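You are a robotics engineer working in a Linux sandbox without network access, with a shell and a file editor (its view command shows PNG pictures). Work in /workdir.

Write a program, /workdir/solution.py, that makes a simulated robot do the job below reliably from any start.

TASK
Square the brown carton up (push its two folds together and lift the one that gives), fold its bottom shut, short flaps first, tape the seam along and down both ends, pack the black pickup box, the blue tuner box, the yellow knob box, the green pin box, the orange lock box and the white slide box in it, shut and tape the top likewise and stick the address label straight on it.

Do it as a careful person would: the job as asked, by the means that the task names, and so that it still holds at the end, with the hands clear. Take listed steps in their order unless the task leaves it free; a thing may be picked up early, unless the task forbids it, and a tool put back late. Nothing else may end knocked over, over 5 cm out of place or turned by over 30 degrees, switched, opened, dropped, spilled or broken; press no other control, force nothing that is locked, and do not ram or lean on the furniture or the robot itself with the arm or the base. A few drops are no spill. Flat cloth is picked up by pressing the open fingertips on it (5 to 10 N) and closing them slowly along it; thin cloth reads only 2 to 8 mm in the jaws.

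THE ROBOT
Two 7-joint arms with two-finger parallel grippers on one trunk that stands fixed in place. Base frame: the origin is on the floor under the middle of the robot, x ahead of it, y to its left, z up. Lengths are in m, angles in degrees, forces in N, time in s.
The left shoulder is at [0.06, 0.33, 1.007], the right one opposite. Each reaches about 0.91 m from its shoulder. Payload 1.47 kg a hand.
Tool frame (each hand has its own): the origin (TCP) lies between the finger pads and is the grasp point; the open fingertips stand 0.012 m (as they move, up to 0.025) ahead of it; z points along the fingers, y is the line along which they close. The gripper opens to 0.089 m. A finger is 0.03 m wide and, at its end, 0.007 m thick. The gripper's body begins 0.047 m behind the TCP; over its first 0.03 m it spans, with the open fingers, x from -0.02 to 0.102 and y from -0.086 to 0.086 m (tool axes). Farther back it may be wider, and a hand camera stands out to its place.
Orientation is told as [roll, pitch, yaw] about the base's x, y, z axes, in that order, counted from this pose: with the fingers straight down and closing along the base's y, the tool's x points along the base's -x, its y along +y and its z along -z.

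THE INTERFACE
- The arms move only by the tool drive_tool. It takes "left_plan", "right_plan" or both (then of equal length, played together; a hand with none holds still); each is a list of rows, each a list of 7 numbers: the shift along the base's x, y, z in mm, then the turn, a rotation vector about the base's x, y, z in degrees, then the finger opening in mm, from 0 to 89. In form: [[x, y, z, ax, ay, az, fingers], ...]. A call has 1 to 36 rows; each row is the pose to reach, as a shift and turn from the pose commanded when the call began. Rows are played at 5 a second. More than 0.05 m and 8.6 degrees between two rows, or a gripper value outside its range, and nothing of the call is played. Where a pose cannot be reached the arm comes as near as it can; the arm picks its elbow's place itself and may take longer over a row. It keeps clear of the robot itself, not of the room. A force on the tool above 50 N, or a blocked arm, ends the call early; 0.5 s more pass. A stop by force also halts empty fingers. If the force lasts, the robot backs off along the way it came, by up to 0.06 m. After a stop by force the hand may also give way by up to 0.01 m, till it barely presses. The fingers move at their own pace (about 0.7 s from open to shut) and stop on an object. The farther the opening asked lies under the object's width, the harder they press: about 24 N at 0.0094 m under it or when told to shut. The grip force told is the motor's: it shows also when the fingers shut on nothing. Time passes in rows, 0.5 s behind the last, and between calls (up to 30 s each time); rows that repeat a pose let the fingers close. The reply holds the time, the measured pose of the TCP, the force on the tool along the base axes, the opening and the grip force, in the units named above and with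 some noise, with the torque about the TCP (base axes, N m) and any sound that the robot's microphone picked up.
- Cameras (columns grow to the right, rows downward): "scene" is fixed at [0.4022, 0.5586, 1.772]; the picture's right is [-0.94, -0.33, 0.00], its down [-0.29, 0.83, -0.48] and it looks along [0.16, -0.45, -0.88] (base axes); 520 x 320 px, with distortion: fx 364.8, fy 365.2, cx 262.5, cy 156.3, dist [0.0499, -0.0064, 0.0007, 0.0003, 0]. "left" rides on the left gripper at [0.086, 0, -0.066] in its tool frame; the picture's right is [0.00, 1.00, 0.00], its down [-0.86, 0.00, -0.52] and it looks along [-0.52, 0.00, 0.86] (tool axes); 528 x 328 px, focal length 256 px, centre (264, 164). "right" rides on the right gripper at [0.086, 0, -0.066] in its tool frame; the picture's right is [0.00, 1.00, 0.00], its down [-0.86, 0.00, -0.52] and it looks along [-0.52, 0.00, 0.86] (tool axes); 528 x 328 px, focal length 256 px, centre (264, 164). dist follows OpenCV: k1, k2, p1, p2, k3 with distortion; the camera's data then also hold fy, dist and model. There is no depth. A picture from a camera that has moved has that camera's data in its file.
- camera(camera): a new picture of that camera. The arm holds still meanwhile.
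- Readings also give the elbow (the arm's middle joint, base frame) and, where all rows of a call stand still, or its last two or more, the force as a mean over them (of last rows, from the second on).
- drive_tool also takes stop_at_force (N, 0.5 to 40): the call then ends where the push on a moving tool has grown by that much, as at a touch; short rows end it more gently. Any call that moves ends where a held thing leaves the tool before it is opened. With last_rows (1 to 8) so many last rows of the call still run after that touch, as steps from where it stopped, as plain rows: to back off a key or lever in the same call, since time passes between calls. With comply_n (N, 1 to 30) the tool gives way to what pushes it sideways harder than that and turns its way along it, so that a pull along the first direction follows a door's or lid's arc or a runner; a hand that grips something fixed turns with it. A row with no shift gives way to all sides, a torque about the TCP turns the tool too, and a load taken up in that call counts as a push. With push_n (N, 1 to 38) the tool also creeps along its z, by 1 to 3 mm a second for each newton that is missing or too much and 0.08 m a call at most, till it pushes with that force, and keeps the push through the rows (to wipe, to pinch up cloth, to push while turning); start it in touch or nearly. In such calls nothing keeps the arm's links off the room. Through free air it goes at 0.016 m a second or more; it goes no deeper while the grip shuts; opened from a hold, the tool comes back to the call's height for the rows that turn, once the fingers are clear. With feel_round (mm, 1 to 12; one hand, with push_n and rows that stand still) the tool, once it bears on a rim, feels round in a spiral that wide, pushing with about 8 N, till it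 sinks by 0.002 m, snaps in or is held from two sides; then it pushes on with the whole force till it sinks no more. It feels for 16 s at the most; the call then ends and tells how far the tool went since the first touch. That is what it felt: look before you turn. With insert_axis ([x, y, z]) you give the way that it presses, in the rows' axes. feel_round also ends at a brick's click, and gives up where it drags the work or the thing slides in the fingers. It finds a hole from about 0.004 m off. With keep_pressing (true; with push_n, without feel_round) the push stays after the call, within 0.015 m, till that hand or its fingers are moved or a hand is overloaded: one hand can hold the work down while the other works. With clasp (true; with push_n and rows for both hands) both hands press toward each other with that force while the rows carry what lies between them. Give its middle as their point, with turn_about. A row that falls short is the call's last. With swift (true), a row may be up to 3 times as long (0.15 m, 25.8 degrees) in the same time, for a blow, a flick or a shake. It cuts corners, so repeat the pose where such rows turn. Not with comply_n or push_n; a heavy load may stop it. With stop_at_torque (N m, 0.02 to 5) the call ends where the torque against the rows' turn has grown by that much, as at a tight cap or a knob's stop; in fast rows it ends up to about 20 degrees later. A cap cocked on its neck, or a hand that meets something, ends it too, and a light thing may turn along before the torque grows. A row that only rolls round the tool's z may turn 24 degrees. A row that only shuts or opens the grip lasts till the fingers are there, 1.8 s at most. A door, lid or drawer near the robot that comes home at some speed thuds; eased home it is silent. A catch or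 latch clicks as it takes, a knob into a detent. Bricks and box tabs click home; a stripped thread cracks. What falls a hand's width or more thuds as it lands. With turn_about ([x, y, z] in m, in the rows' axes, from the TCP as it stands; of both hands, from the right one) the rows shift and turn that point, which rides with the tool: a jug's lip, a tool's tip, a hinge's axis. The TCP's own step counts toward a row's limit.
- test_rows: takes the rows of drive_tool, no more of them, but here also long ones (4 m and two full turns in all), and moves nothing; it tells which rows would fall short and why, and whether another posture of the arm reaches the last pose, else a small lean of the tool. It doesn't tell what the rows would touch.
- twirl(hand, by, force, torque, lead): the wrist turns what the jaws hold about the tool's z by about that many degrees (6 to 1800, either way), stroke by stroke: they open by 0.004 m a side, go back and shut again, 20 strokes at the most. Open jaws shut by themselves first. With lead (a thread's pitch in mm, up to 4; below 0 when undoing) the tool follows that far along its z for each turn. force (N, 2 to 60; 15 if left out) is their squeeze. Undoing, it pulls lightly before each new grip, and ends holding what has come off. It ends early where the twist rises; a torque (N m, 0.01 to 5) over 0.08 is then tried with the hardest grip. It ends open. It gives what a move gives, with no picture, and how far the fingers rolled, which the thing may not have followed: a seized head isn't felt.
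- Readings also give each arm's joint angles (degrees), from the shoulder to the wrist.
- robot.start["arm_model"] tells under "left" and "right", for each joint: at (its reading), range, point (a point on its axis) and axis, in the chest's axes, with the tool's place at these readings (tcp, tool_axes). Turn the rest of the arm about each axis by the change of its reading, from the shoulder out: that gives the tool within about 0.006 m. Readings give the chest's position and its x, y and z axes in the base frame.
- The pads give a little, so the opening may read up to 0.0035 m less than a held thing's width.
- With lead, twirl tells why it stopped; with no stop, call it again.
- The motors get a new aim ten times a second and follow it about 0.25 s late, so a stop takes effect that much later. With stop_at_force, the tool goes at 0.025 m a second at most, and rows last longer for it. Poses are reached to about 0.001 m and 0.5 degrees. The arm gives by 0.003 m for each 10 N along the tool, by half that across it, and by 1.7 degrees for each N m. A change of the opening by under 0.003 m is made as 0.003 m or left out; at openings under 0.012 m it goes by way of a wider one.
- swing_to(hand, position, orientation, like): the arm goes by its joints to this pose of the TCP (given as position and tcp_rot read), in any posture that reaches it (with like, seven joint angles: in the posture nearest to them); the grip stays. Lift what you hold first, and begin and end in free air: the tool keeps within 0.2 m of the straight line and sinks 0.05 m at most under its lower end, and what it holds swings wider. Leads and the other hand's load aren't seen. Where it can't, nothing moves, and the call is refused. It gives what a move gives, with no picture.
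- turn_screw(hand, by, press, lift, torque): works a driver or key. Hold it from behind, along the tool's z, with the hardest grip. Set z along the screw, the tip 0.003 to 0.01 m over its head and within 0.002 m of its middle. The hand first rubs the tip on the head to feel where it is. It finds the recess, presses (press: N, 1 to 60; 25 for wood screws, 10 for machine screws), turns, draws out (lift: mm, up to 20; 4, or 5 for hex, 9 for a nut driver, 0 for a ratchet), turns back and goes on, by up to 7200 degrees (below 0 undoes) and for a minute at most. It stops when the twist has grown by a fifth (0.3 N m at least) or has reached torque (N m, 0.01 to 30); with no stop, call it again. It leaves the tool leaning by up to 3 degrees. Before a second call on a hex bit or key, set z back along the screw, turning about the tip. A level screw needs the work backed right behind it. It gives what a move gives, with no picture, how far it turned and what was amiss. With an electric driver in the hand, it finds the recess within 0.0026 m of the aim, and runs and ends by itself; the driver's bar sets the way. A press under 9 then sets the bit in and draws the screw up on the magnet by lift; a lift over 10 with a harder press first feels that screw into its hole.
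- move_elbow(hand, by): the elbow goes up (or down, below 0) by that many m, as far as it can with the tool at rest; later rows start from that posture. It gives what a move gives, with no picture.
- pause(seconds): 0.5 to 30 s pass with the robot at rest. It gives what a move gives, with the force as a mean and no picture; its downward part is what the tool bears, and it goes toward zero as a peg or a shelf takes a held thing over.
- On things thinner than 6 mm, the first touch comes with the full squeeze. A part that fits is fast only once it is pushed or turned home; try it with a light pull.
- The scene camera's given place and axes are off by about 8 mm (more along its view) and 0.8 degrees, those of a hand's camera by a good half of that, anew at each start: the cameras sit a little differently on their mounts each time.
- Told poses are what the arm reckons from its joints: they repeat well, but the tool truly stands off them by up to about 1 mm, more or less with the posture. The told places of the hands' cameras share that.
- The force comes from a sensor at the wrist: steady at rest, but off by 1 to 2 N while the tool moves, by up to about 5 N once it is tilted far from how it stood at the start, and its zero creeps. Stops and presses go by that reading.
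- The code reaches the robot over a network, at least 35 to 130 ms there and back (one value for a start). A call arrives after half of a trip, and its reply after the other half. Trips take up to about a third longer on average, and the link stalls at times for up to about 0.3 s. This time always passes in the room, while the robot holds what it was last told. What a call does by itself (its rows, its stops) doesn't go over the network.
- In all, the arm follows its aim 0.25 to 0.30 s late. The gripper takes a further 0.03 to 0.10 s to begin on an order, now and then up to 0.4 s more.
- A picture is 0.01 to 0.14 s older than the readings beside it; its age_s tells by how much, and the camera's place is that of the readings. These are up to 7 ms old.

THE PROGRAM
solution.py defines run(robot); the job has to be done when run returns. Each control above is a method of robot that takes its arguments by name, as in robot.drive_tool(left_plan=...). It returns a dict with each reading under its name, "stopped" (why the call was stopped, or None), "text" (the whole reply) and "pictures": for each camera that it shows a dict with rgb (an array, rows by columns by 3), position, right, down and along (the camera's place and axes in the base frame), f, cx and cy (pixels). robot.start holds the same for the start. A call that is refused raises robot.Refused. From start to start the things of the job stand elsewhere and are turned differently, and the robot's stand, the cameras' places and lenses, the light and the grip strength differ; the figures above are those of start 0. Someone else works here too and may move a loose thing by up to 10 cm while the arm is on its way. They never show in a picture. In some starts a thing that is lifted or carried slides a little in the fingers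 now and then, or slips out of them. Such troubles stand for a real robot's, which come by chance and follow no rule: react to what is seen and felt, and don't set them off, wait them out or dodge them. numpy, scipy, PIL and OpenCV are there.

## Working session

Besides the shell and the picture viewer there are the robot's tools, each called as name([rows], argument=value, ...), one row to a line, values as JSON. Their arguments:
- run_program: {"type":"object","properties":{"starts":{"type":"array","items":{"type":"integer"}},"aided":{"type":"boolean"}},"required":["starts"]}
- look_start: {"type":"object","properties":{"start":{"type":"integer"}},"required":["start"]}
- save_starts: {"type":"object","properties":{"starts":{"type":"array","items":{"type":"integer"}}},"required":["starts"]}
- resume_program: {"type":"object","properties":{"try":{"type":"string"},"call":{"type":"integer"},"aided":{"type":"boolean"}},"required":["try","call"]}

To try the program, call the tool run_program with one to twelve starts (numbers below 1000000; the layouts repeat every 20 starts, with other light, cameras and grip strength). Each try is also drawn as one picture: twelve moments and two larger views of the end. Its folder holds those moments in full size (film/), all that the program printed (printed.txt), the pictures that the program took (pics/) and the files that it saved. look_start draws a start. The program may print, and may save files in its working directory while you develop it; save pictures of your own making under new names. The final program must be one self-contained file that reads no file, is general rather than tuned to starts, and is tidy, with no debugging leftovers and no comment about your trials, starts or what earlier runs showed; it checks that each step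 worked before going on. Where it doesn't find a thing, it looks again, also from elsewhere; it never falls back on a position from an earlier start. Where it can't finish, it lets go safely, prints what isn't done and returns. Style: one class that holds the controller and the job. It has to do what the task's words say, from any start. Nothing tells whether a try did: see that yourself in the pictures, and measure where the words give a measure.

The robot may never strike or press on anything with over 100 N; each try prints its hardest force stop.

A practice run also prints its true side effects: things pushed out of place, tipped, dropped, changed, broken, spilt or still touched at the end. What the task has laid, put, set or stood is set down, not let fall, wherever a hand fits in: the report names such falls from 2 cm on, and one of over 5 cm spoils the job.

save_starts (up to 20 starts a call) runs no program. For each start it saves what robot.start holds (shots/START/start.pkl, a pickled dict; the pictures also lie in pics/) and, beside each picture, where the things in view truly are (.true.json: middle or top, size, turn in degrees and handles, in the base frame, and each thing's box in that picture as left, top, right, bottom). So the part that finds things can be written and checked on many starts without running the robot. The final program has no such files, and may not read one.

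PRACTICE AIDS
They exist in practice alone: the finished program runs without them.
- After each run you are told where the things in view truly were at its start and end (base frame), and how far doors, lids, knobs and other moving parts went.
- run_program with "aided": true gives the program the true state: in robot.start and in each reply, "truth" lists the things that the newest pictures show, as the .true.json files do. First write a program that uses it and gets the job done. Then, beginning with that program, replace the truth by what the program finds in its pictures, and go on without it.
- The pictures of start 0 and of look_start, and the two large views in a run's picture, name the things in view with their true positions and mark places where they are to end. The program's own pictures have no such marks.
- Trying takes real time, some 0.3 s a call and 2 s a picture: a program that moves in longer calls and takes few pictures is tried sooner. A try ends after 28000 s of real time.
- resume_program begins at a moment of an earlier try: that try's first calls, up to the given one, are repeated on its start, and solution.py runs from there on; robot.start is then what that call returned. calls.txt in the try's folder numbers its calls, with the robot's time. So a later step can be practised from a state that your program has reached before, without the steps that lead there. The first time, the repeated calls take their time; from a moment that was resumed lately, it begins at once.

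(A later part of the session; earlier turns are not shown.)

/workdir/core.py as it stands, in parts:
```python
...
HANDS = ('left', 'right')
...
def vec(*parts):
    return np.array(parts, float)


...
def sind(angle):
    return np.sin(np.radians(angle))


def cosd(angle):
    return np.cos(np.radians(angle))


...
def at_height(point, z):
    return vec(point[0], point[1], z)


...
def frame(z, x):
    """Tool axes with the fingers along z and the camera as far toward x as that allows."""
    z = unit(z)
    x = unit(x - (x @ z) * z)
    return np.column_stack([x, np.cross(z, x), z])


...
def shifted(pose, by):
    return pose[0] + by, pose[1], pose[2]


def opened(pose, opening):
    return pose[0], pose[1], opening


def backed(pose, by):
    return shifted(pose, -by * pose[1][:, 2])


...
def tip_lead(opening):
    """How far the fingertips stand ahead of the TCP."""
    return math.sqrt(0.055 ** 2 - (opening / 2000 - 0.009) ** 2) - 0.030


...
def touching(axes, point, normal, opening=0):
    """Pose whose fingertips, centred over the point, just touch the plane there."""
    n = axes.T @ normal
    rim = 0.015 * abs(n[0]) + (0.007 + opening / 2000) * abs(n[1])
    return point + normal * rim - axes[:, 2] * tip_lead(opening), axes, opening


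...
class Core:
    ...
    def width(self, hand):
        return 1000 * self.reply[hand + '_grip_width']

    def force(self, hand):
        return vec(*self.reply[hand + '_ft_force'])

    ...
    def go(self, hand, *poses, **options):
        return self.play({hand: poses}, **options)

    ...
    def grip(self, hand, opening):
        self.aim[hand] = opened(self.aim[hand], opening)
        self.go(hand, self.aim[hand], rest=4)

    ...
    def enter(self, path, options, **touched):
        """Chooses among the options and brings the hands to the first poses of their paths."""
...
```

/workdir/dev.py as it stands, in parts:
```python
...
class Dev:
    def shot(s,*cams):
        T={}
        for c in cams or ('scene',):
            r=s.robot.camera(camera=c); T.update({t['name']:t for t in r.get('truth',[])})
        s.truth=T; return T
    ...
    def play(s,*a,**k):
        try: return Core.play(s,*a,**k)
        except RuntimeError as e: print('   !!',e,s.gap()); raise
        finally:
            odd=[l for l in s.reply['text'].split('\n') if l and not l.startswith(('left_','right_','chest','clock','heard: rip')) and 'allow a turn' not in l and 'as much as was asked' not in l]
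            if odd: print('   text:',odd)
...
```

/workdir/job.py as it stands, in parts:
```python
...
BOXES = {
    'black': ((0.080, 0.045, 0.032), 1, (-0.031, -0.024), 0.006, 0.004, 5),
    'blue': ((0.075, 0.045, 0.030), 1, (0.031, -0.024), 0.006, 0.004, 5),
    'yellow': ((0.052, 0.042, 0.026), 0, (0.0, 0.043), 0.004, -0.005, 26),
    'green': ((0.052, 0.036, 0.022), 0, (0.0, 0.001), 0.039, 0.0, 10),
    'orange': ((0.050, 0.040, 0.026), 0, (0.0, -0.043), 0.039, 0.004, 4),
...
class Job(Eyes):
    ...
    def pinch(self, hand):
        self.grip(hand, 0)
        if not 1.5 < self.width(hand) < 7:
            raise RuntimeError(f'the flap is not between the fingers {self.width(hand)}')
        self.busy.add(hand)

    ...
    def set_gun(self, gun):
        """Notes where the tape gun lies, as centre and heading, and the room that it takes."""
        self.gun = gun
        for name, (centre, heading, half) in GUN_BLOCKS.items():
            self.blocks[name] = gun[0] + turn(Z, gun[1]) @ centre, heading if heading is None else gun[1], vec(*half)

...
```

```bash
cd /workdir && sed -n 300,560p job.py
```

```text
        return roller + axes @ (GUN_HELD_AT - ROLLER), axes @ GUN_HELD_AXES, 0

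    def roller_poses(self, stops, lean):
        return [self.gun_pose(self.on_carton(along, 0, up), lean) for along, up in stops]

    def tape_right_end(self):
        """Rolls tape up the right end and onto the seam, while the left hand holds the long flaps down."""
        u = self.along

        def hold(option, up, opening=40):
            tilt, camera = option
            return touching(frame(sind(tilt) * u - cosd(tilt) * Z, camera * u), self.on_carton(-0.065, 0, SHUT + up), Z, opening)

        def path(hand, option):
            if hand == 'left':
                return [hold(option, 0.08, 60), *[hold(option, 0)] * 3, hold(option, 0.06)]
            return self.roller_poses([(END + 0.04, TAIL + 0.06), (END, TAIL), (END, TOP), (0.03, TOP), (0.04, TOP + 0.05)], 0)

        option = self.enter(path, {'left': [(tilt, camera) for camera in (1, -1) for tilt in (30, 40, 20)], 'right': [0]}, carton=0, flaps=0)['left']
        self.check_gun()
        self.go('left', hold(option, 0.05, 60), rest=2)
        bare = self.force('left')
        self.go('left', hold(option, -0.002), step=0.005)
        self.press('left', -Z, 11, bare, 0.0005)
        self.go('right', *self.roller_poses([(END + 0.02, TAIL)], 0), step=0.015, rest=2)
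        unloaded = self.force('right')
        self.go('right', *self.roller_poses([(END, TAIL)], 0), step=0.006)
        depth = self.roll((END, TAIL), (END, SHUT - 0.005), 0, -u, 5.5, unloaded, self.press('right', -u, 5.5, unloaded, 0.0015))
        corner = [(END - depth, SHUT + 0.004), (OUTER[0] - 0.002, SHUT + 0.013), (OUTER[0] - 0.005, TOP + 0.003), (OUTER[0] - 0.007, TOP)]
        self.go('right', *self.roller_poses(corner, 0), step=0.003)
        self.roll(corner[-1], (0.03, TOP), 0, -Z, 8, unloaded, self.press('right', -Z, 8, unloaded, 0.0005))
        self.play({'left': path('left', option)[-1:], 'right': path('right', 0)[-1:]}, step=0.015)

    def tape_left_end(self):
        """Rolls tape on along the seam and down the left end, while the left hand pins the carton to the table."""
        u, a = self.along, self.across

        def pin(option, up):
            along, *slant = option
            return touching(frame(slant[0] * u - slant[1] * a - Z, a), self.on_carton(along, 0.06, SHUT + up), Z)

        def path(hand, option):
            if hand == 'left':
                return [pin(option, 0.05), *[pin(option, 0)] * 5]
            return self.roller_poses([(0.045, TOP + 0.04), (0.045, TOP), (-END, TOP), (-END, TAIL), (-END - 0.02, TAIL), (-END - 0.02, TOP + 0.04)], option)

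        pins = [(along, *slant) for along in (-0.06, -0.01) for slant in ((0.5, 0.7), (0.7, 0.5), (0.3, 0.7), (1, 0.3), (0.8, 0.9))]
        chosen = self.enter(path, {'left': pins, 'right': [60, 55, 65]}, carton=0, flaps=0)
        lean = chosen['right']
        self.check_gun()
        self.play({'left': [pin(chosen['left'], 0.012)], 'right': self.roller_poses([(0.045, TOP + 0.012)], lean)}, step=0.015, rest=2)
        bare, unloaded = self.force('left'), self.force('right')
        self.play({'left': [pin(chosen['left'], -0.003)], 'right': self.roller_poses([(0.045, TOP - 0.005)], lean)}, step=0.004)
        self.press('left', -Z, 15, bare, 0.0005)
        depth = self.roll((0.045, TOP), (-OUTER[0], TOP), lean, -Z, 6, unloaded, 0.005 + self.press('right', -Z, 6, unloaded, 0.0012))
        corner = [(-OUTER[0] - (END - OUTER[0] - 0.005) * sind(angle), SHUT + (TOP - SHUT - depth) * cosd(angle)) for angle in (30, 60, 90)]
        self.go('right', *self.roller_poses(corner + [(0.005 - END, SHUT - 0.008)], lean), step=0.004)
        self.roll((-END, SHUT - 0.008), (-END, TAIL), lean, u, 6, unloaded, 0.005 + self.press('right', u, 6, unloaded, 0.0008))
        self.go('right', *path('right', lean)[-2:], step=0.012)
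        self.go('left', pin(chosen['left'], 0.05), step=0.015)

    def roll(self, first, last, lean, direction, force, unloaded, depth):
        """Rolls from first to last (along, up), pressed in by depth, which is kept such that it gives the force."""
        for along, up in np.linspace(first, last, math.ceil(math.dist(first, last) / 0.026) + 1)[1:]:
            self.go('right', self.gun_pose(self.on_carton(along, 0, up) + depth * direction, lean), step=0.006, rest=1)
            push = (unloaded - self.force('right')) @ direction
            print(f'[{1000*along:.0f},{1000*up:.0f} d{1000*depth:.0f} {push:.0f}N{"*" * ("heard: rip" in self.reply["text"])}]', end=' ')
            depth += self.press('right', direction, force, unloaded, 0.0007)
        return depth

    def set_gun(self, gun):
        """Notes where the tape gun lies, as centre and heading, and the room that it takes."""
        self.gun = gun
        for name, (centre, heading, half) in GUN_BLOCKS.items():
            self.blocks[name] = gun[0] + turn(Z, gun[1]) @ centre, heading if heading is None else gun[1], vec(*half)

    def gun_grasp(self, tilt):
        centre, heading = self.gun
        nose = level(heading)
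        return centre + turn(Z, heading) @ vec(-0.052, -0.019, 0.001), frame(sind(tilt) * nose - cosd(tilt) * Z, nose), 45

    def take_gun(self):
        self.set_gun(self.find_gun(self.look(self.gun[0], hands=['right'])))
        self.enter(lambda hand, _: [shifted(self.gun_grasp(42), 0.1 * Z), self.gun_grasp(42)], {'right': [0]}, **dict.fromkeys(GUN_BLOCKS, 0))
        self.set_gun(self.find_gun(self.pictures('right', 'scene')))
        self.go('right', self.gun_grasp(42), step=0.02)
        self.grip('right', 0)
        self.busy.add('right')
        self.shift('right', 0.15 * Z, step=0.015)
        self.check_gun()
        for name in GUN_BLOCKS:
            del self.blocks[name]
        self.load['right'] = GUN_LOAD

    def put_gun_back(self):
        centre, heading = self.gun
        axes = turn(Z, heading)
        down = centre + axes @ GUN_HELD_AT, axes @ GUN_HELD_AXES, 0
        self.enter(lambda hand, _: [shifted(down, 0.12 * Z), shifted(down, 0.02 * Z)], {'right': [0]})
        self.go('right', shifted(down, 0.02 * Z), step=0.02)
        self.go('right', shifted(down, -0.01 * Z), step=0.004, stop_at_force=5)
        self.grip('right', 45)
        self.load['right'] = ()
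        self.busy.discard('right')
        self.set_gun(self.gun)
        self.go('right', shifted(backed(self.aim['right'], 0.04), 0.08 * Z))

    # ------------------------------------------------------------ turning the carton over

    def lay_on_side(self):
        """Clasps the carton's ends and lays it down with its shut bottom away from the robot."""
        u, a, pivot, heading = self.along, self.across, self.on_carton(0, 0, 0.006), -90
        to = at_height(self.work_place[0] + 0.035 * level(heading + 90), TABLE + OUTER[1])

        def path(hand, option, gap=-0.006):
            swing, tilt = option
            inward = -SIDE[hand] * u
            axes = frame(cosd(tilt) * (sind(swing) * a - cosd(swing) * Z) + sind(tilt) * inward, -inward)
            clasp = touching(axes, pivot - (OUTER[0] + gap) * inward, -inward, 50)
            poses = [shifted(clasp, 0.03 * Z - 0.04 * inward), shifted(clasp, -0.012 * inward), clasp]
            for share in np.linspace(0, 1, 5):
                rotation = turn(Z, share * (heading - self.heading)) @ turn(u, -90 * share)
                poses.append(carried(clasp, pivot, rotation, at_height(pivot + share * (to - pivot), pivot[2] + 0.04)))
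            down = carried(clasp, pivot, rotation, to)
            clear = shifted(down, 0.025 * SIDE[hand] * level(heading))
            return poses + [down, clear, shifted(clear, 0.1 * Z)]

        options = [(swing, tilt) for tilt in (30, 20) for swing in (55, 70, 40, 85, 100)]
        chosen = self.enter(path, {'left': options, 'right': options}, carton=0, flaps=0)
        poses = {hand: path(hand, chosen[hand]) for hand in HANDS}
        for first, last, step in ((1, 2, 0.02), (2, 3, 0.003), (3, 8, 0.015), (8, 9, 0.008), (9, 11, 0.015)):
            self.play({hand: poses[hand][first:last] for hand in HANDS}, step=step, angle=6)
        self.lying = self.taped = True
        self.see_carton(to - 0.006 * level(heading + 90), heading, 90, 0, 0)

    def set_upright(self):
        """Takes the lying carton by its upper long flap and stands it on its bottom."""
        spot, heading = self.work_place
        for _ in range(11):
            if np.linalg.norm((spot - 0.005 * Y - SHOULDER['left'])[:2]) < 0.795:
                spot = spot - 0.005 * Y
        to = at_height(spot, TABLE + SHUT + 0.05)

        def path(hand, option):
            poses = self.pinch_upright(hand, option, 90, to, heading)
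            return poses + [shifted(poses[-1], -0.035 * Z)]

        ways = {'right': [(0, slant, camera) for slant in (0, -20, 20, -40) for camera in (1, -1)],
                'left': [(-0.02, slant, camera) for slant in (30, 45, 15) for camera in (1, -1)]}
        hand = min(ways, key=lambda hand: self.choose(path, {hand: ways[hand]}, carton=0, flaps=0)[0])
        poses = path(hand, self.enter(path, {hand: ways[hand]}, carton=0, flaps=0)[hand])
        self.go(hand, poses[1], step=0.02)
        self.pinch(hand)
        self.go(hand, *poses[3:], step=0.025, angle=6)
        self.shift(hand, -0.03 * Z, step=0.005, stop_at_force=4)
        self.let_go(hand)
        self.lying = False
        self.see_carton(spot, heading)

    # ------------------------------------------------------------ packing

    def box_grasp(self, block, span, side, tilt, offset=0.0):
        """The pose that holds a box across one of its two level axes, with the camera on either side."""
        centre, heading, half = block
        camera = side * level(heading + 90 * (1 - span))
        axes, width = frame(sind(tilt) * camera - cosd(tilt) * Z, camera), 2000 * half[span]
        return centre + offset * camera + (half[2] - 0.014) * Z - axes[:, 2] * tip_lead(width), axes, width

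    def carrying_path(self, block, grasp, margin, to, rotation, height):
        """Poses that take up a box, carry it at that height and set it down, turned, with its centre at to."""
        place, wide = carried(grasp, block[0], turn(Z, rotation), to), min(89, grasp[2] + margin)
        start, end = shifted(grasp, height * Z), shifted(place, (height + block[0][2] - to[2]) * Z)
        return [opened(backed(grasp, 0.07), wide), opened(grasp, wide),
                *[between(start, end, share) for share in np.linspace(0, 1, 5)], place]

    def packing_path(self, name, block, side, margin):
        _, span, slot, floor, offset, tilt = BOXES[name]
        grasp = self.box_grasp(block, span, side, tilt, offset)
        to = at_height(self.on_carton(*slot, 0), TABLE + floor + block[2][2])
        return self.carrying_path(block, grasp, margin, to, heading_of(self.across) - heading_of(grasp[1][:, 0]), 0.185)

    def best_hand(self, name, path, options, **touched):
        """The lowest cost at which a hand can take the box along the path, and that hand."""
        return min((self.choose(path, {hand: options}, **touched, **{name: 0})[0], hand) for hand in HANDS)

    def packing_way(self, name, block):
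        def path(hand, option):
            return self.packing_path(name, block, *option)

        options = [(side, margin) for margin in (20, 11) for side in (1, -1)]
        return *self.best_hand(name, path, options, carton=2, flaps=2), path, options, dict(carton=2, flaps=2)

    def moving_way(self, name):
        """The way to move a box that no hand can pack from where it is to a free spot from which one can."""
        block = self.blocks[name]
        others = [other for key, other in self.blocks.items() if key != name]
        footprint = np.array([(x, y, 0) for x in np.linspace(-1, 1, 5) for y in (-1, 0, 1)]) * block[2]
        low, high = self.bare_table[:, 0].min(0), self.bare_table[:, 0].max(0)
        places = [(vec(x, y, block[0][2]), block[1] + rotation, block[2])
                  for x in np.arange(low[0], high[0], 0.025) for y in np.arange(low[1], high[1], 0.025)
                  if cv2.pointPolygonTest(self.bare_table, (x, y), True) > 0.025 for rotation in (0, 45, -45, 90)]

        def merit(place):
            points = np.pad(place[0] + footprint @ turn(Z, place[1]).T, ((0, 0), (0, 1)))
            room = min(block_gap(points, other) for other in others)
            reach = max(np.linalg.norm((place[0] - SHOULDER[hand])[:2]) for hand in HANDS)
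            return min(room, 0.04) + min(block_gap(points, self.blocks['carton']), 0.11) / 3 - max(reach, 0.62) / 5 - (room < 0.006)

        best = None
        for place in sorted(places, key=merit, reverse=True)[:90:3]:
            def path(hand, option, place=place):
                span, side, tilt, margin = option
                return self.carrying_path(block, self.box_grasp(block, span, side, tilt), margin, place[0], place[1] - block[1], 0.05)

            options = [(span, side, tilt, margin) for tilt, margin in ((20, 18), (40, 18), (0, 12), (55, 12))
                       for span in (1, 0) for side in (1, -1) if block[2][span] < 0.039]
            cost = self.packing_way(name, place)[0] if merit(place) > -0.5 else 99
            if cost < 6:
                moving, hand = self.best_hand(name, path, options)
                if best is None or cost + moving < best[0]:
                    best = cost + moving, hand, path, options, {}
                if best[0] < 5:
                    break
        return best

    def pack(self, name):
        self.blocks[name] = self.find_box(name, self.look(self.blocks[name][0]))
        way = self.packing_way(name, self.blocks[name])
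        if way[0] > 6:
            moving = self.moving_way(name)
            print(f'   {name}: direct {way[0]:.1f}, relay', moving and (round(moving[0], 1), moving[1]))
            if moving and moving[0] < way[0]:
                self.carry(name, *moving[1:])
                way = self.packing_way(name, self.blocks[name])
        self.carry(name, *way[1:])
        self.find_box(name, self.pictures(way[1]))
        del self.blocks[name]

    def carry(self, name, hand, path, options, touched):
        poses = path(hand, self.enter(path, {hand: options}, **touched, **{name: 0})[hand])
        self.find_box(name, self.pictures(hand, 'scene'))
        width = poses[-1][2]
        self.go(hand, poses[1], step=0.02)
        self.grip(hand, width - 10)
        self.busy.add(hand)
        poses = [opened(pose, width - 10) for pose in poses]
        self.go(hand, *poses[2:-1], step=0.025)
        self.go(hand, shifted(poses[-1], 0.012 * Z), step=0.02)
        self.go(hand, shifted(poses[-1], -0.008 * Z), step=0.003, stop_at_force=3)
        self.busy.discard(hand)
        self.grip(hand, width + 7)
        self.go(hand, opened(poses[-2], width + 7), step=0.02)
        centre, heading, half = self.blocks[name]
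        rotation = poses[-1][1] @ poses[1][1].T
        self.blocks[name] = poses[-1][0] + rotation @ (centre - poses[1][0]), heading + heading_of(rotation[:, 0]), half
```

```bash
cd /workdir && cat > solution.py <<'EOF'
import sys,os; sys.path.insert(0,'/workdir')
from job import *
from dev import Dev,layout
class J(Dev,Job): quiet=True
def run(robot):
    n=int(os.getcwd().split('start')[-1]); V=n//20
    s=J(robot); T={t['name']:t for t in robot.start['truth']}; L=vec(*T['address label']['centre'])
    for b in BOXES:
        t=[T[k] for k in T if k.startswith(b+' ')][0]; s.blocks[b]=(vec(*t['centre']),t['yaw'],vec(*t['size'])/2)
    s.blocks['feeder']=(at_height(L+vec(.053,0,0),.891),0,vec(.06,.06,.04)); s.set_gun((at_height(L+vec(-.12,-.46,0),.879),3))
    s.play({h:[opened(s.aim[h],0)] for h in HANDS},rest=4)
    H='left'; F0={}
    def look(tag):
        F={h:(s.force(h)-F0[h]).round(1) for h in HANDS}; T=s.shot('scene','right'); t=T.get('address label',{}); fd=T.get('label feeder',{}).get('centre')
        print(tag,t.get('centre'),t.get('tilt'),'fd',fd,'FL',F['left'],'FR',F['right'],s.width(H)); return t.get('centre'),fd
    def pinch(side,opening=0,tilt=5,depth=.018):
        z=cosd(tilt)*X-sind(tilt)*Z
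        return L-.01*X-z*(.02-depth+tip_lead(0)),frame(z,side*Y),opening
    def top(o,x,up): return touching(frame(.45*Y-Z,o*Y),L+x*X+up*Z,Z)
    def path(h,o):
        if h==H: return [backed(pinch(o,24),.06),pinch(o,24)]
        return [top(o,.015,.04),top(o,.015,0)]
    o=s.enter(path,{H:[1,-1],'right':[1,-1]},feeder=0); r=o['right']; o=o[H]
    s.go('right',top(r,.015,.02),rest=2); F0.update({h:s.force(h) for h in HANDS}); look(f'variant {V}')
    if V in(1,3):
        s.go('right',top(r,.015,-.003),step=.003,rest=3); look('pressed')
        if V==3: s.go('right',top(r,.007,-.003),step=.002,rest=2); look('slid')
        s.go('right',top(r,.015,.02),step=.005); look('up')
    s.go(H,pinch(o,24),step=.01,rest=2); s.grip(H,0); p=s.aim[H]; look('shut')
    if V==2:
        s.go('right',top(r,.015,-.002),step=.003,rest=2)
    s.go(H,shifted(p,vec(-.003,0,.002)),rest=2); look('pull')
    s.go('right',top(r,.015,.06),step=.02)
    s.go(H,shifted(p,vec(-.008,0,.003)),step=.003,rest=2); look('pull more')
EOF
```

```text
(no output)
```

run_program(starts=[19,39,59,79], aided=true)

```text
start 19: the program ran to its end; ended at 24 s after 23 calls; force stops 0; side effects: sh label is still touched; picture: runs/075_start19/film.png
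truly, at the start (base frame, m): brown carton middle [0.432, -0.105, 0.852], turned -68.0 degrees; black pickup box middle [0.367, 0.112, 0.866], turned -23.0 degrees; brown carton inside top [0.395, -0.12, 0.923], turned -68.0 degrees; blue tuner box middle [0.398, 0.319, 0.865], turned 33.0 degrees; yellow knob box middle [0.52, 0.08, 0.863], turned 166.0 degrees; green pin box middle [0.374, 0.201, 0.861], turned -113.0 degrees; orange lock box middle [0.527, 0.291, 0.863], turned -166.0 degrees; white slide box middle [0.542, 0.162, 0.865], turned -52.0 degrees; address label middle [0.62, -0.011, 0.932], turned -90.0 degrees; brown carton left bottom flap middle [0.347, -0.102, 0.858], turned to 0.0 degrees (shut 90.0, open 0.0); brown carton front bottom flap middle [0.356, -0.136, 0.852], turned to 0.0 degrees (shut 90.0, open 0.0); brown carton left wall middle [0.419, -0.073, 0.858], turned to 2.0 degrees (shut 90.0, open 0.0); brown carton back bottom flap middle [0.409, -0.265, 0.861], turned to 0.0 degrees (shut 90.0, open 0.0); brown carton back wall middle [0.484, -0.235, 0.861], turned to 178.0 degrees (shut 90.0, open 0.0); brown carton left top flap middle [0.49, -0.043, 0.858], turned to 0.0 degrees (shut 90.0, open 0.0); brown carton front top flap middle [0.507, -0.075, 0.852], turned to 0.0 degrees (shut 90.0, open 0.0)
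truly, at the end (base frame, m): brown carton middle [0.432, -0.105, 0.852], turned -68.0 degrees; black pickup box middle [0.367, 0.112, 0.866], turned -23.0 degrees; blue tuner box middle [0.398, 0.319, 0.865], turned 33.0 degrees; yellow knob box middle [0.52, 0.08, 0.863], turned 166.0 degrees; green pin box middle [0.374, 0.201, 0.861], turned -113.0 degrees; orange lock box middle [0.527, 0.291, 0.863], turned -166.0 degrees; white slide box middle [0.542, 0.162, 0.865], turned -52.0 degrees; address label middle [0.617, -0.01, 0.933], turned -91.0 degrees; label feeder middle [0.67, -0.011, 0.893], turned -91.0 degrees; brown carton left top flap middle [0.49, -0.043, 0.858], turned to 0.0 degrees (shut 90.0, open 0.0); brown carton front top flap middle [0.507, -0.075, 0.852], turned to 0.0 degrees (shut 90.0, open 0.0); brown carton left wall middle [0.419, -0.073, 0.858], turned to 2.0 degrees (shut 90.0, open 0.0); brown carton back top flap middle [0.56, -0.204, 0.861], turned to 0.0 degrees (shut 90.0, open 0.0); brown carton back wall middle [0.484, -0.235, 0.861], turned to 178.0 degrees (shut 90.0, open 0.0); brown carton left bottom flap middle [0.347, -0.102, 0.858], turned to 0.0 degrees (shut 90.0, open 0.0); brown carton front bottom flap middle [0.356, -0.136, 0.852], turned to 0.0 degrees (shut 90.0, open 0.0)
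truly, parts that move: brown carton left bottom flap turns from 90 (shut) to 0 (open) degrees: 0 at the start, 0 to 0 on the way, 0 at the end; brown carton front bottom flap turns from 90 (shut) to 0 (open) degrees: 0 at the start, 0 to 0 on the way, 0 at the end; brown carton left wall turns from 90 (shut) to 0 (open) degrees: 2 at the start, 2 to 2 on the way, 2 at the end; brown carton back bottom flap turns from 90 (shut) to 0 (open) degrees: 0 at the start, 0 to 0 on the way, 0 at the end; brown carton back wall turns from 90 (shut) to 0 (open) degrees: 178 at the start, 178 to 178 on the way, 178 at the end; brown carton left top flap turns from 90 (shut) to 0 (open) degrees: 0 at the start, 0 to 0 on the way, 0 at the end; brown carton front top flap turns from 90 (shut) to 0 (open) degrees: 0 at the start, 0 to 0 on the way, 0 at the end; brown carton back top flap turns from 90 (shut) to 0 (open) degrees: 0 at the start, 0 to 0 on the way, 0 at the end
variant 0 [0.62, -0.011, 0.932] 0 fd [0.673, -0.011, 0.893] FL [0. 0. 0.] FR [0. 0. 0.] 23.900000000000002
shut [0.62, -0.011, 0.933] 0 fd [0.673, -0.011, 0.893] FL [-0.5 -0.6 -0.4] FR [0. 0. 0.] 0.4
pull [0.62, -0.011, 0.933] 0 fd [0.673, -0.011, 0.893] FL [ 5.8 -2.3 -4.8] FR [-0.1 -0.1 -0.1] 0.4
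pull more [0.617, -0.01, 0.933] 0 fd [0.67, -0.011, 0.893] FL [ 9.5 -2.  -4.9] FR [ 0.3 -0.2 -0.3] 0.4

start 39: the program ran to its end; ended at 28 s after 29 calls; force stops 0; side effects: sh label is still touched; picture: runs/075_start39/film.png
truly, at the start (base frame, m): brown carton middle [0.432, -0.105, 0.852], turned -68.0 degrees; black pickup box middle [0.367, 0.112, 0.866], turned -23.0 degrees; brown carton inside top [0.395, -0.12, 0.923], turned -68.0 degrees; blue tuner box middle [0.398, 0.319, 0.865], turned 33.0 degrees; yellow knob box middle [0.52, 0.08, 0.863], turned 166.0 degrees; green pin box middle [0.374, 0.201, 0.861], turned -113.0 degrees; orange lock box middle [0.527, 0.291, 0.863], turned -166.0 degrees; white slide box middle [0.542, 0.162, 0.865], turned -52.0 degrees; address label middle [0.62, -0.011, 0.932], turned -90.0 degrees; brown carton left bottom flap middle [0.347, -0.102, 0.858], turned to 0.0 degrees (shut 90.0, open 0.0); brown carton left wall middle [0.419, -0.073, 0.858], turned to 2.0 degrees (shut 90.0, open 0.0); brown carton front bottom flap middle [0.356, -0.136, 0.852], turned to 0.0 degrees (shut 90.0, open 0.0); brown carton left top flap middle [0.49, -0.043, 0.858], turned to 0.0 degrees (shut 90.0, open 0.0); brown carton back bottom flap middle [0.409, -0.265, 0.861], turned to 0.0 degrees (shut 90.0, open 0.0); brown carton back wall middle [0.484, -0.235, 0.861], turned to 178.0 degrees (shut 90.0, open 0.0); brown carton front top flap middle [0.507, -0.075, 0.852], turned to 0.0 degrees (shut 90.0, open 0.0)
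truly, at the end (base frame, m): brown carton middle [0.432, -0.105, 0.852], turned -68.0 degrees; black pickup box middle [0.367, 0.112, 0.866], turned -23.0 degrees; brown carton inside top [0.395, -0.12, 0.923], turned -68.0 degrees; blue tuner box middle [0.398, 0.319, 0.865], turned 33.0 degrees; yellow knob box middle [0.52, 0.08, 0.863], turned 166.0 degrees; green pin box middle [0.374, 0.201, 0.861], turned -113.0 degrees; orange lock box middle [0.527, 0.291, 0.863], turned -166.0 degrees; white slide box middle [0.542, 0.162, 0.865], turned -52.0 degrees; address label middle [0.617, -0.01, 0.932], turned -91.0 degrees; label feeder middle [0.67, -0.011, 0.893], turned -91.0 degrees; brown carton left top flap middle [0.49, -0.043, 0.858], turned to 0.0 degrees (shut 90.0, open 0.0); brown carton front top flap middle [0.507, -0.075, 0.852], turned to 0.0 degrees (shut 90.0, open 0.0); brown carton left wall middle [0.419, -0.073, 0.858], turned to 2.0 degrees (shut 90.0, open 0.0); brown carton back top flap middle [0.56, -0.204, 0.861], turned to 0.0 degrees (shut 90.0, open 0.0); brown carton back wall middle [0.484, -0.235, 0.861], turned to 178.0 degrees (shut 90.0, open 0.0); brown carton left bottom flap middle [0.347, -0.102, 0.858], turned to 0.0 degrees (shut 90.0, open 0.0)
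truly, parts that move: brown carton left bottom flap turns from 90 (shut) to 0 (open) degrees: 0 at the start, 0 to 0 on the way, 0 at the end; brown carton left wall turns from 90 (shut) to 0 (open) degrees: 2 at the start, 2 to 2 on the way, 2 at the end; brown carton front bottom flap turns from 90 (shut) to 0 (open) degrees: 0 at the start, 0 to 0 on the way, 0 at the end; brown carton left top flap turns from 90 (shut) to 0 (open) degrees: 0 at the start, 0 to 0 on the way, 0 at the end; brown carton back bottom flap turns from 90 (shut) to 0 (open) degrees: 0 at the start, 0 to 0 on the way, 0 at the end; brown carton back wall turns from 90 (shut) to 0 (open) degrees: 178 at the start, 178 to 178 on the way, 178 at the end; brown carton front top flap turns from 90 (shut) to 0 (open) degrees: 0 at the start, 0 to 0 on the way, 0 at the end; brown carton back top flap turns from 90 (shut) to 0 (open) degrees: 0 at the start, 0 to 0 on the way, 0 at the end
variant 1 [0.62, -0.011, 0.932] 0 fd [0.673, -0.011, 0.893] FL [0. 0. 0.] FR [0. 0. 0.] 24.2
pressed [0.62, -0.011, 0.931] 0 fd [0.673, -0.011, 0.893] FL [-0.1  0.   0.1] FR [-2.  -0.8  5.3] 24.2
up [0.62, -0.011, 0.931] 0 fd [0.673, -0.011, 0.893] FL [-0.1  0.1  0.1] FR [ 0.4 -0.5 -0.3] 24.2
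shut [0.62, -0.011, 0.932] 0 fd [0.673, -0.011, 0.893] FL [-0.4 -0.3  0.2] FR [ 0.3 -0.5 -0.1] 0.4
pull [0.62, -0.011, 0.932] 0 fd [0.673, -0.011, 0.893] FL [ 7.7 -3.5 -3.3] FR [ 0.2 -0.4 -0.2] 0.4
pull more [0.617, -0.01, 0.932] 0 fd [0.67, -0.011, 0.893] FL [ 9.  -2.6 -4.7] FR [ 0.   0.  -0.2] 0.4

start 59: the program ran to its end; ended at 26 s after 24 calls; force stops 0; side effects: sh label is still touched; picture: runs/075_start59/film.png
truly, at the start (base frame, m): brown carton middle [0.432, -0.105, 0.852], turned -68.0 degrees; black pickup box middle [0.367, 0.112, 0.866], turned -23.0 degrees; brown carton inside top [0.395, -0.12, 0.923], turned -68.0 degrees; blue tuner box middle [0.398, 0.319, 0.865], turned 33.0 degrees; yellow knob box middle [0.52, 0.08, 0.863], turned 166.0 degrees; green pin box middle [0.374, 0.201, 0.861], turned -113.0 degrees; orange lock box middle [0.527, 0.291, 0.863], turned -166.0 degrees; white slide box middle [0.542, 0.162, 0.865], turned -52.0 degrees; address label middle [0.62, -0.011, 0.932], turned -90.0 degrees; brown carton left bottom flap middle [0.347, -0.102, 0.858], turned to 0.0 degrees (shut 90.0, open 0.0); brown carton left wall middle [0.419, -0.073, 0.858], turned to 2.0 degrees (shut 90.0, open 0.0); brown carton front bottom flap middle [0.356, -0.136, 0.852], turned to 0.0 degrees (shut 90.0, open 0.0); brown carton left top flap middle [0.49, -0.043, 0.858], turned to 0.0 degrees (shut 90.0, open 0.0); brown carton back bottom flap middle [0.409, -0.265, 0.861], turned to 0.0 degrees (shut 90.0, open 0.0); brown carton front top flap middle [0.507, -0.075, 0.852], turned to 0.0 degrees (shut 90.0, open 0.0); brown carton back wall middle [0.484, -0.235, 0.861], turned to 178.0 degrees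 (shut 90.0, open 0.0)
truly, at the end (base frame, m): brown carton middle [0.432, -0.105, 0.852], turned -68.0 degrees; black pickup box middle [0.367, 0.112, 0.866], turned -23.0 degrees; brown carton inside top [0.395, -0.12, 0.923], turned -68.0 degrees; blue tuner box middle [0.398, 0.319, 0.865], turned 33.0 degrees; yellow knob box middle [0.52, 0.08, 0.863], turned 166.0 degrees; green pin box middle [0.374, 0.201, 0.861], turned -113.0 degrees; orange lock box middle [0.527, 0.291, 0.863], turned -166.0 degrees; white slide box middle [0.542, 0.162, 0.865], turned -52.0 degrees; address label middle [0.612, -0.011, 0.935], turned -90.0 degrees; label feeder middle [0.673, -0.011, 0.893], turned -90.0 degrees; brown carton left top flap middle [0.49, -0.043, 0.858], turned to 0.0 degrees (shut 90.0, open 0.0); brown carton front top flap middle [0.507, -0.075, 0.852], turned to 0.0 degrees (shut 90.0, open 0.0); brown carton left wall middle [0.419, -0.073, 0.858], turned to 2.0 degrees (shut 90.0, open 0.0); brown carton back top flap middle [0.56, -0.204, 0.861], turned to 0.0 degrees (shut 90.0, open 0.0); brown carton back wall middle [0.484, -0.235, 0.861], turned to 178.0 degrees (shut 90.0, open 0.0); brown carton left bottom flap middle [0.347, -0.102, 0.858], turned to 0.0 degrees (shut 90.0, open 0.0)
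truly, parts that move: brown carton left bottom flap turns from 90 (shut) to 0 (open) degrees: 0 at the start, 0 to 0 on the way, 0 at the end; brown carton left wall turns from 90 (shut) to 0 (open) degrees: 2 at the start, 2 to 2 on the way, 2 at the end; brown carton front bottom flap turns from 90 (shut) to 0 (open) degrees: 0 at the start, 0 to 0 on the way, 0 at the end; brown carton left top flap turns from 90 (shut) to 0 (open) degrees: 0 at the start, 0 to 0 on the way, 0 at the end; brown carton back bottom flap turns from 90 (shut) to 0 (open) degrees: 0 at the start, 0 to 0 on the way, 0 at the end; brown carton front top flap turns from 90 (shut) to 0 (open) degrees: 0 at the start, 0 to 0 on the way, 0 at the end; brown carton back wall turns from 90 (shut) to 0 (open) degrees: 178 at the start, 178 to 178 on the way, 178 at the end; brown carton back top flap turns from 90 (shut) to 0 (open) degrees: 0 at the start, 0 to 0 on the way, 0 at the end
variant 2 [0.62, -0.011, 0.932] 0 fd [0.673, -0.011, 0.893] FL [0. 0. 0.] FR [0. 0. 0.] 24.0
shut [0.62, -0.011, 0.933] 3 fd [0.673, -0.011, 0.893] FL [ 0.1 -0.1 -0.3] FR [ 0.   0.2 -0.1] 0.3
pull [0.618, -0.01, 0.934] 12 fd [0.673, -0.011, 0.893] FL [ 3.4 -0.8 -0.9] FR [-1.1 -0.1  4.5] 0.3
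pull more [0.612, -0.011, 0.935] 7 fd [0.673, -0.011, 0.893] FL [ 0.2 -0.1 -0.2] FR [ 0.1  0.2 -0.1] 0.3

start 79: the program ran to its end; ended at 38 s after 37 calls; force stops 0; side effects: sh label is still touched; picture: runs/075_start79/film.png
truly, at the start (base frame, m): brown carton middle [0.432, -0.105, 0.852], turned -68.0 degrees; black pickup box middle [0.367, 0.112, 0.866], turned -23.0 degrees; brown carton inside top [0.395, -0.12, 0.923], turned -68.0 degrees; blue tuner box middle [0.398, 0.319, 0.865], turned 33.0 degrees; yellow knob box middle [0.52, 0.08, 0.863], turned 166.0 degrees; green pin box middle [0.374, 0.201, 0.861], turned -113.0 degrees; orange lock box middle [0.527, 0.291, 0.863], turned -166.0 degrees; white slide box middle [0.542, 0.162, 0.865], turned -52.0 degrees; address label middle [0.62, -0.011, 0.932], turned -90.0 degrees; brown carton left bottom flap middle [0.347, -0.102, 0.858], turned to 0.0 degrees (shut 90.0, open 0.0); brown carton left wall middle [0.419, -0.073, 0.858], turned to 2.0 degrees (shut 90.0, open 0.0); brown carton front bottom flap middle [0.356, -0.136, 0.852], turned to 0.0 degrees (shut 90.0, open 0.0); brown carton left top flap middle [0.49, -0.043, 0.858], turned to 0.0 degrees (shut 90.0, open 0.0); brown carton front top flap middle [0.507, -0.075, 0.852], turned to 0.0 degrees (shut 90.0, open 0.0); brown carton back bottom flap middle [0.409, -0.265, 0.861], turned to 0.0 degrees (shut 90.0, open 0.0); brown carton back wall middle [0.484, -0.235, 0.861], turned to 178.0 degrees (shut 90.0, open 0.0)
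truly, at the end (base frame, m): brown carton middle [0.432, -0.105, 0.852], turned -68.0 degrees; black pickup box middle [0.367, 0.112, 0.866], turned -23.0 degrees; brown carton inside top [0.395, -0.12, 0.923], turned -68.0 degrees; blue tuner box middle [0.398, 0.319, 0.865], turned 33.0 degrees; yellow knob box middle [0.52, 0.08, 0.863], turned 166.0 degrees; green pin box middle [0.374, 0.201, 0.861], turned -113.0 degrees; orange lock box middle [0.527, 0.291, 0.863], turned -166.0 degrees; white slide box middle [0.542, 0.162, 0.865], turned -52.0 degrees; address label middle [0.616, -0.009, 0.933], turned -91.0 degrees; label feeder middle [0.669, -0.01, 0.893], turned -91.0 degrees; brown carton left top flap middle [0.49, -0.043, 0.858], turned to 0.0 degrees (shut 90.0, open 0.0); brown carton front top flap middle [0.507, -0.075, 0.852], turned to 0.0 degrees (shut 90.0, open 0.0); brown carton left wall middle [0.419, -0.073, 0.858], turned to 2.0 degrees (shut 90.0, open 0.0); brown carton back top flap middle [0.56, -0.204, 0.861], turned to 0.0 degrees (shut 90.0, open 0.0); brown carton back wall middle [0.484, -0.235, 0.861], turned to 178.0 degrees (shut 90.0, open 0.0); brown carton left bottom flap middle [0.347, -0.102, 0.858], turned to 0.0 degrees (shut 90.0, open 0.0)
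truly, parts that move: brown carton left bottom flap turns from 90 (shut) to 0 (open) degrees: 0 at the start, 0 to 0 on the way, 0 at the end; brown carton left wall turns from 90 (shut) to 0 (open) degrees: 2 at the start, 2 to 2 on the way, 2 at the end; brown carton front bottom flap turns from 90 (shut) to 0 (open) degrees: 0 at the start, 0 to 0 on the way, 0 at the end; brown carton left top flap turns from 90 (shut) to 0 (open) degrees: 0 at the start, 0 to 0 on the way, 0 at the end; brown carton front top flap turns from 90 (shut) to 0 (open) degrees: 0 at the start, 0 to 0 on the way, 0 at the end; brown carton back bottom flap turns from 90 (shut) to 0 (open) degrees: 0 at the start, 0 to 0 on the way, 0 at the end; brown carton back wall turns from 90 (shut) to 0 (open) degrees: 178 at the start, 178 to 178 on the way, 178 at the end; brown carton back top flap turns from 90 (shut) to 0 (open) degrees: 0 at the start, 0 to 0 on the way, 0 at the end
variant 3 [0.62, -0.011, 0.932] 0 fd [0.673, -0.011, 0.893] FL [0. 0. 0.] FR [0. 0. 0.] 24.1
pressed [0.62, -0.011, 0.931] 0 fd [0.673, -0.011, 0.893] FL [0.1 0.1 0. ] FR [-0.5 -0.5  3. ] 24.1
slid [0.62, -0.011, 0.931] 0 fd [0.673, -0.011, 0.893] FL [0.1 0.1 0. ] FR [1.8 0.4 3.8] 24.1
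up [0.62, -0.011, 0.931] 0 fd [0.673, -0.011, 0.893] FL [0.1 0.1 0. ] FR [ 0.3  0.3 -0.1] 24.1
shut [0.62, -0.011, 0.932] 0 fd [0.673, -0.011, 0.893] FL [-1.4  0.3  0. ] FR [ 0.3  0.3 -0.2] 0.3
pull [0.62, -0.011, 0.932] 0 fd [0.673, -0.011, 0.893] FL [ 6.9 -2.3 -4. ] FR [ 0.1  0.4 -0.2] 0.3
pull more [0.616, -0.009, 0.933] 0 fd [0.669, -0.01, 0.893] FL [ 8.6 -1.3 -5.7] FR [ 0.   0.1 -0.2] 0.3
```

```bash
cd /workdir && cat runs/074_start19/printed.txt; ls runs/075_start59/pics | head -30; grep -n "" runs/075_start59/calls.txt | cut -c1-150 | tail -16; for n in 19 39 59 79; do ls runs/075_start$n/pics | grep right.png | tr '\n' ' '; echo; done
```

```text
pressed [0.62, -0.011, 0.931] 0 fd [0.673, -0.011, 0.893] FL [ 0.1 -0.1 -0.1] FR [-0.5 -0.5  3.8] 23.900000000000002
slid [0.62, -0.011, 0.931] 0 fd [0.673, -0.011, 0.893] FL [ 0.1  0.  -0.2] FR [ 2.4 -0.4  3.7] 23.900000000000002
shut [0.62, -0.011, 0.934] 1 fd [0.673, -0.011, 0.893] FL [-0.5 -0.2 -0.4] FR [0.6 0.  0. ] 0.4
pull+press [0.617, -0.011, 0.934] 13 fd [0.673, -0.011, 0.893] FL [-1.3 -0.3  0.8] FR [0.6 0.1 0.2] 0.4
pull [0.617, -0.011, 0.934] 7 fd [0.673, -0.011, 0.893] FL [-0.4 -0.4 -0.1] FR [ 0.5 -0.1 -0.5] 0.4
yaw [0.619, -0.012, 0.932] 0 fd [0.673, -0.011, 0.893] FL [-2.5 -0.9 -3.5] FR [ 0.4  0.  -0.1] 0.4
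roll [0.619, -0.011, 0.934] 0 fd [0.673, -0.011, 0.893] FL [-2.7 -0.9 -4.8] FR [ 0.3 -0.1 -0.1] 4.4
jerk [0.589, -0.011, 0.934] 4 fd [0.673, -0.011, 0.893] FL [-0.2  0.6 -0.3] FR [ 0.4 -0.3 -0.1] 0.4
drag [0.55, -0.011, 0.934] 3 fd [0.673, -0.011, 0.893] FL [ 0.5 -0.1 -0.2] FR [ 0.4 -0.3 -0.1] 0.4
lift [0.549, -0.011, 0.984] 2 fd [0.673, -0.011, 0.893] FL [ 0.2  0.2 -0.5] FR [ 0.3 -0.3 -0.1] 0.4
000_left.json
000_left.png
000_right.json
000_right.png
000_scene.json
000_scene.png
013_scene.json
013_scene.png
014_right.json
014_right.png
017_scene.json
017_scene.png
018_right.json
018_right.png
021_scene.json
021_scene.png
022_right.json
022_right.png
025_scene.json
025_scene.png
026_right.json
026_right.png
9:9 13.2 s drive_tool
10:10 14.4 s drive_tool
11:11 14.5 s camera
12:12 14.6 s camera
13:13 16.8 s drive_tool
14:14 18.8 s drive_tool
15:15 18.9 s camera
16:16 19.0 s camera
17:17 21.6 s drive_tool
18:18 22.8 s drive_tool
19:19 22.9 s camera
20:20 23.0 s camera
21:21 24.4 s drive_tool
22:22 25.8 s drive_tool
23:23 25.9 s camera
24:24 26.0 s camera
000_right.png 014_right.png 018_right.png 021_right.png 025_right.png 
000_right.png 014_right.png 017_right.png 020_right.png 024_right.png 027_right.png 031_right.png 
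000_right.png 014_right.png 018_right.png 022_right.png 026_right.png 
000_right.png 021_right.png 024_right.png 027_right.png 030_right.png 034_right.png 037_right.png 041_right.png 
```

```bash
cd /workdir && python - <<'EOF'
import cv2,numpy as np
fs=['runs/075_start19/pics/018_right.png','runs/075_start59/pics/018_right.png','runs/075_start59/pics/022_right.png','runs/075_start59/pics/026_right.png']
ims=[cv2.resize(cv2.imread(f)[60:260,130:400],None,fx=2,fy=2,interpolation=cv2.INTER_CUBIC) for f in fs]
cv2.imwrite('v/a.png',np.vstack([np.hstack(ims[:2]),np.hstack(ims[2:])]))
EOF
```

```text
(no output)
```

View /workdir/v/a.png

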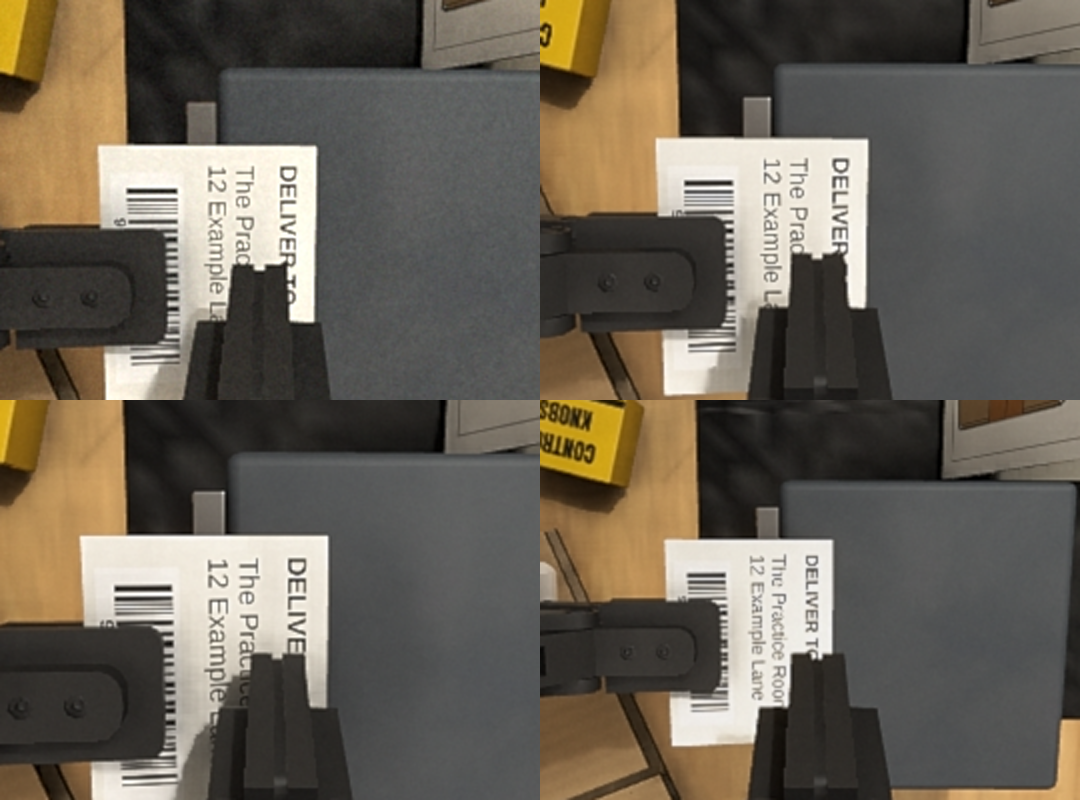

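```bash
cd /workdir && cat > solution.py <<'EOF'
import sys,os; sys.path.insert(0,'/workdir')
from job import *
from dev import Dev,layout
class J(Dev,Job): quiet=True
def run(robot):
    n=int(os.getcwd().split('start')[-1]); V=n//20
    s=J(robot); T={t['name']:t for t in robot.start['truth']}; L=vec(*T['address label']['centre'])
    for b in BOXES:
        t=[T[k] for k in T if k.startswith(b+' ')][0]; s.blocks[b]=(vec(*t['centre']),t['yaw'],vec(*t['size'])/2)
    s.blocks['feeder']=(at_height(L+vec(.053,0,0),.891),0,vec(.06,.06,.04)); s.set_gun((at_height(L+vec(-.12,-.46,0),.879),3))
    s.play({h:[opened(s.aim[h],0)] for h in HANDS},rest=4)
    H='left'
    def pinch(side,opening=0,tilt=5,depth=.018,up=0):
        z=cosd(tilt)*X-sind(tilt)*Z
        return L-.01*X+up*Z-z*(.02-depth+tip_lead(0)),frame(z,side*Y),opening
    def path(h,o): return [backed(pinch(o,24),.06),pinch(o,24)]
    o=s.enter(path,{H:[1,-1]},feeder=0)[H]
    ups={0:[0]*8+[.001,.002,.003,-.001,-.002],1:[.001,.002,.003,.004,-.001,-.002,-.003]+[0]*6,3:[-.001,-.002,-.003,.001,.002,.003,.004]+[0]*6}[V]
    for k,up in enumerate(ups):
        s.go(H,pinch(o,24,up=up),step=.01,rest=2); F0=s.force(H); s.grip(H,0); p=s.aim[H]; F1=s.force(H)-F0; w=s.width(H); g=s.reply['left_grip_force']
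        t=s.shot('scene').get('address label',{})
        s.go(H,shifted(p,vec(-.002,0,0)),rest=2); F2=s.force(H)-F0
        print(k,up,'w',w,g,F1.round(1),t.get('centre'),t.get('tilt'),'pull',F2.round(1))
        if abs(F2[0])<1.5: print('FREE'); break
        s.go(H,p); s.grip(H,24)
EOF
```

```text
(no output)
```

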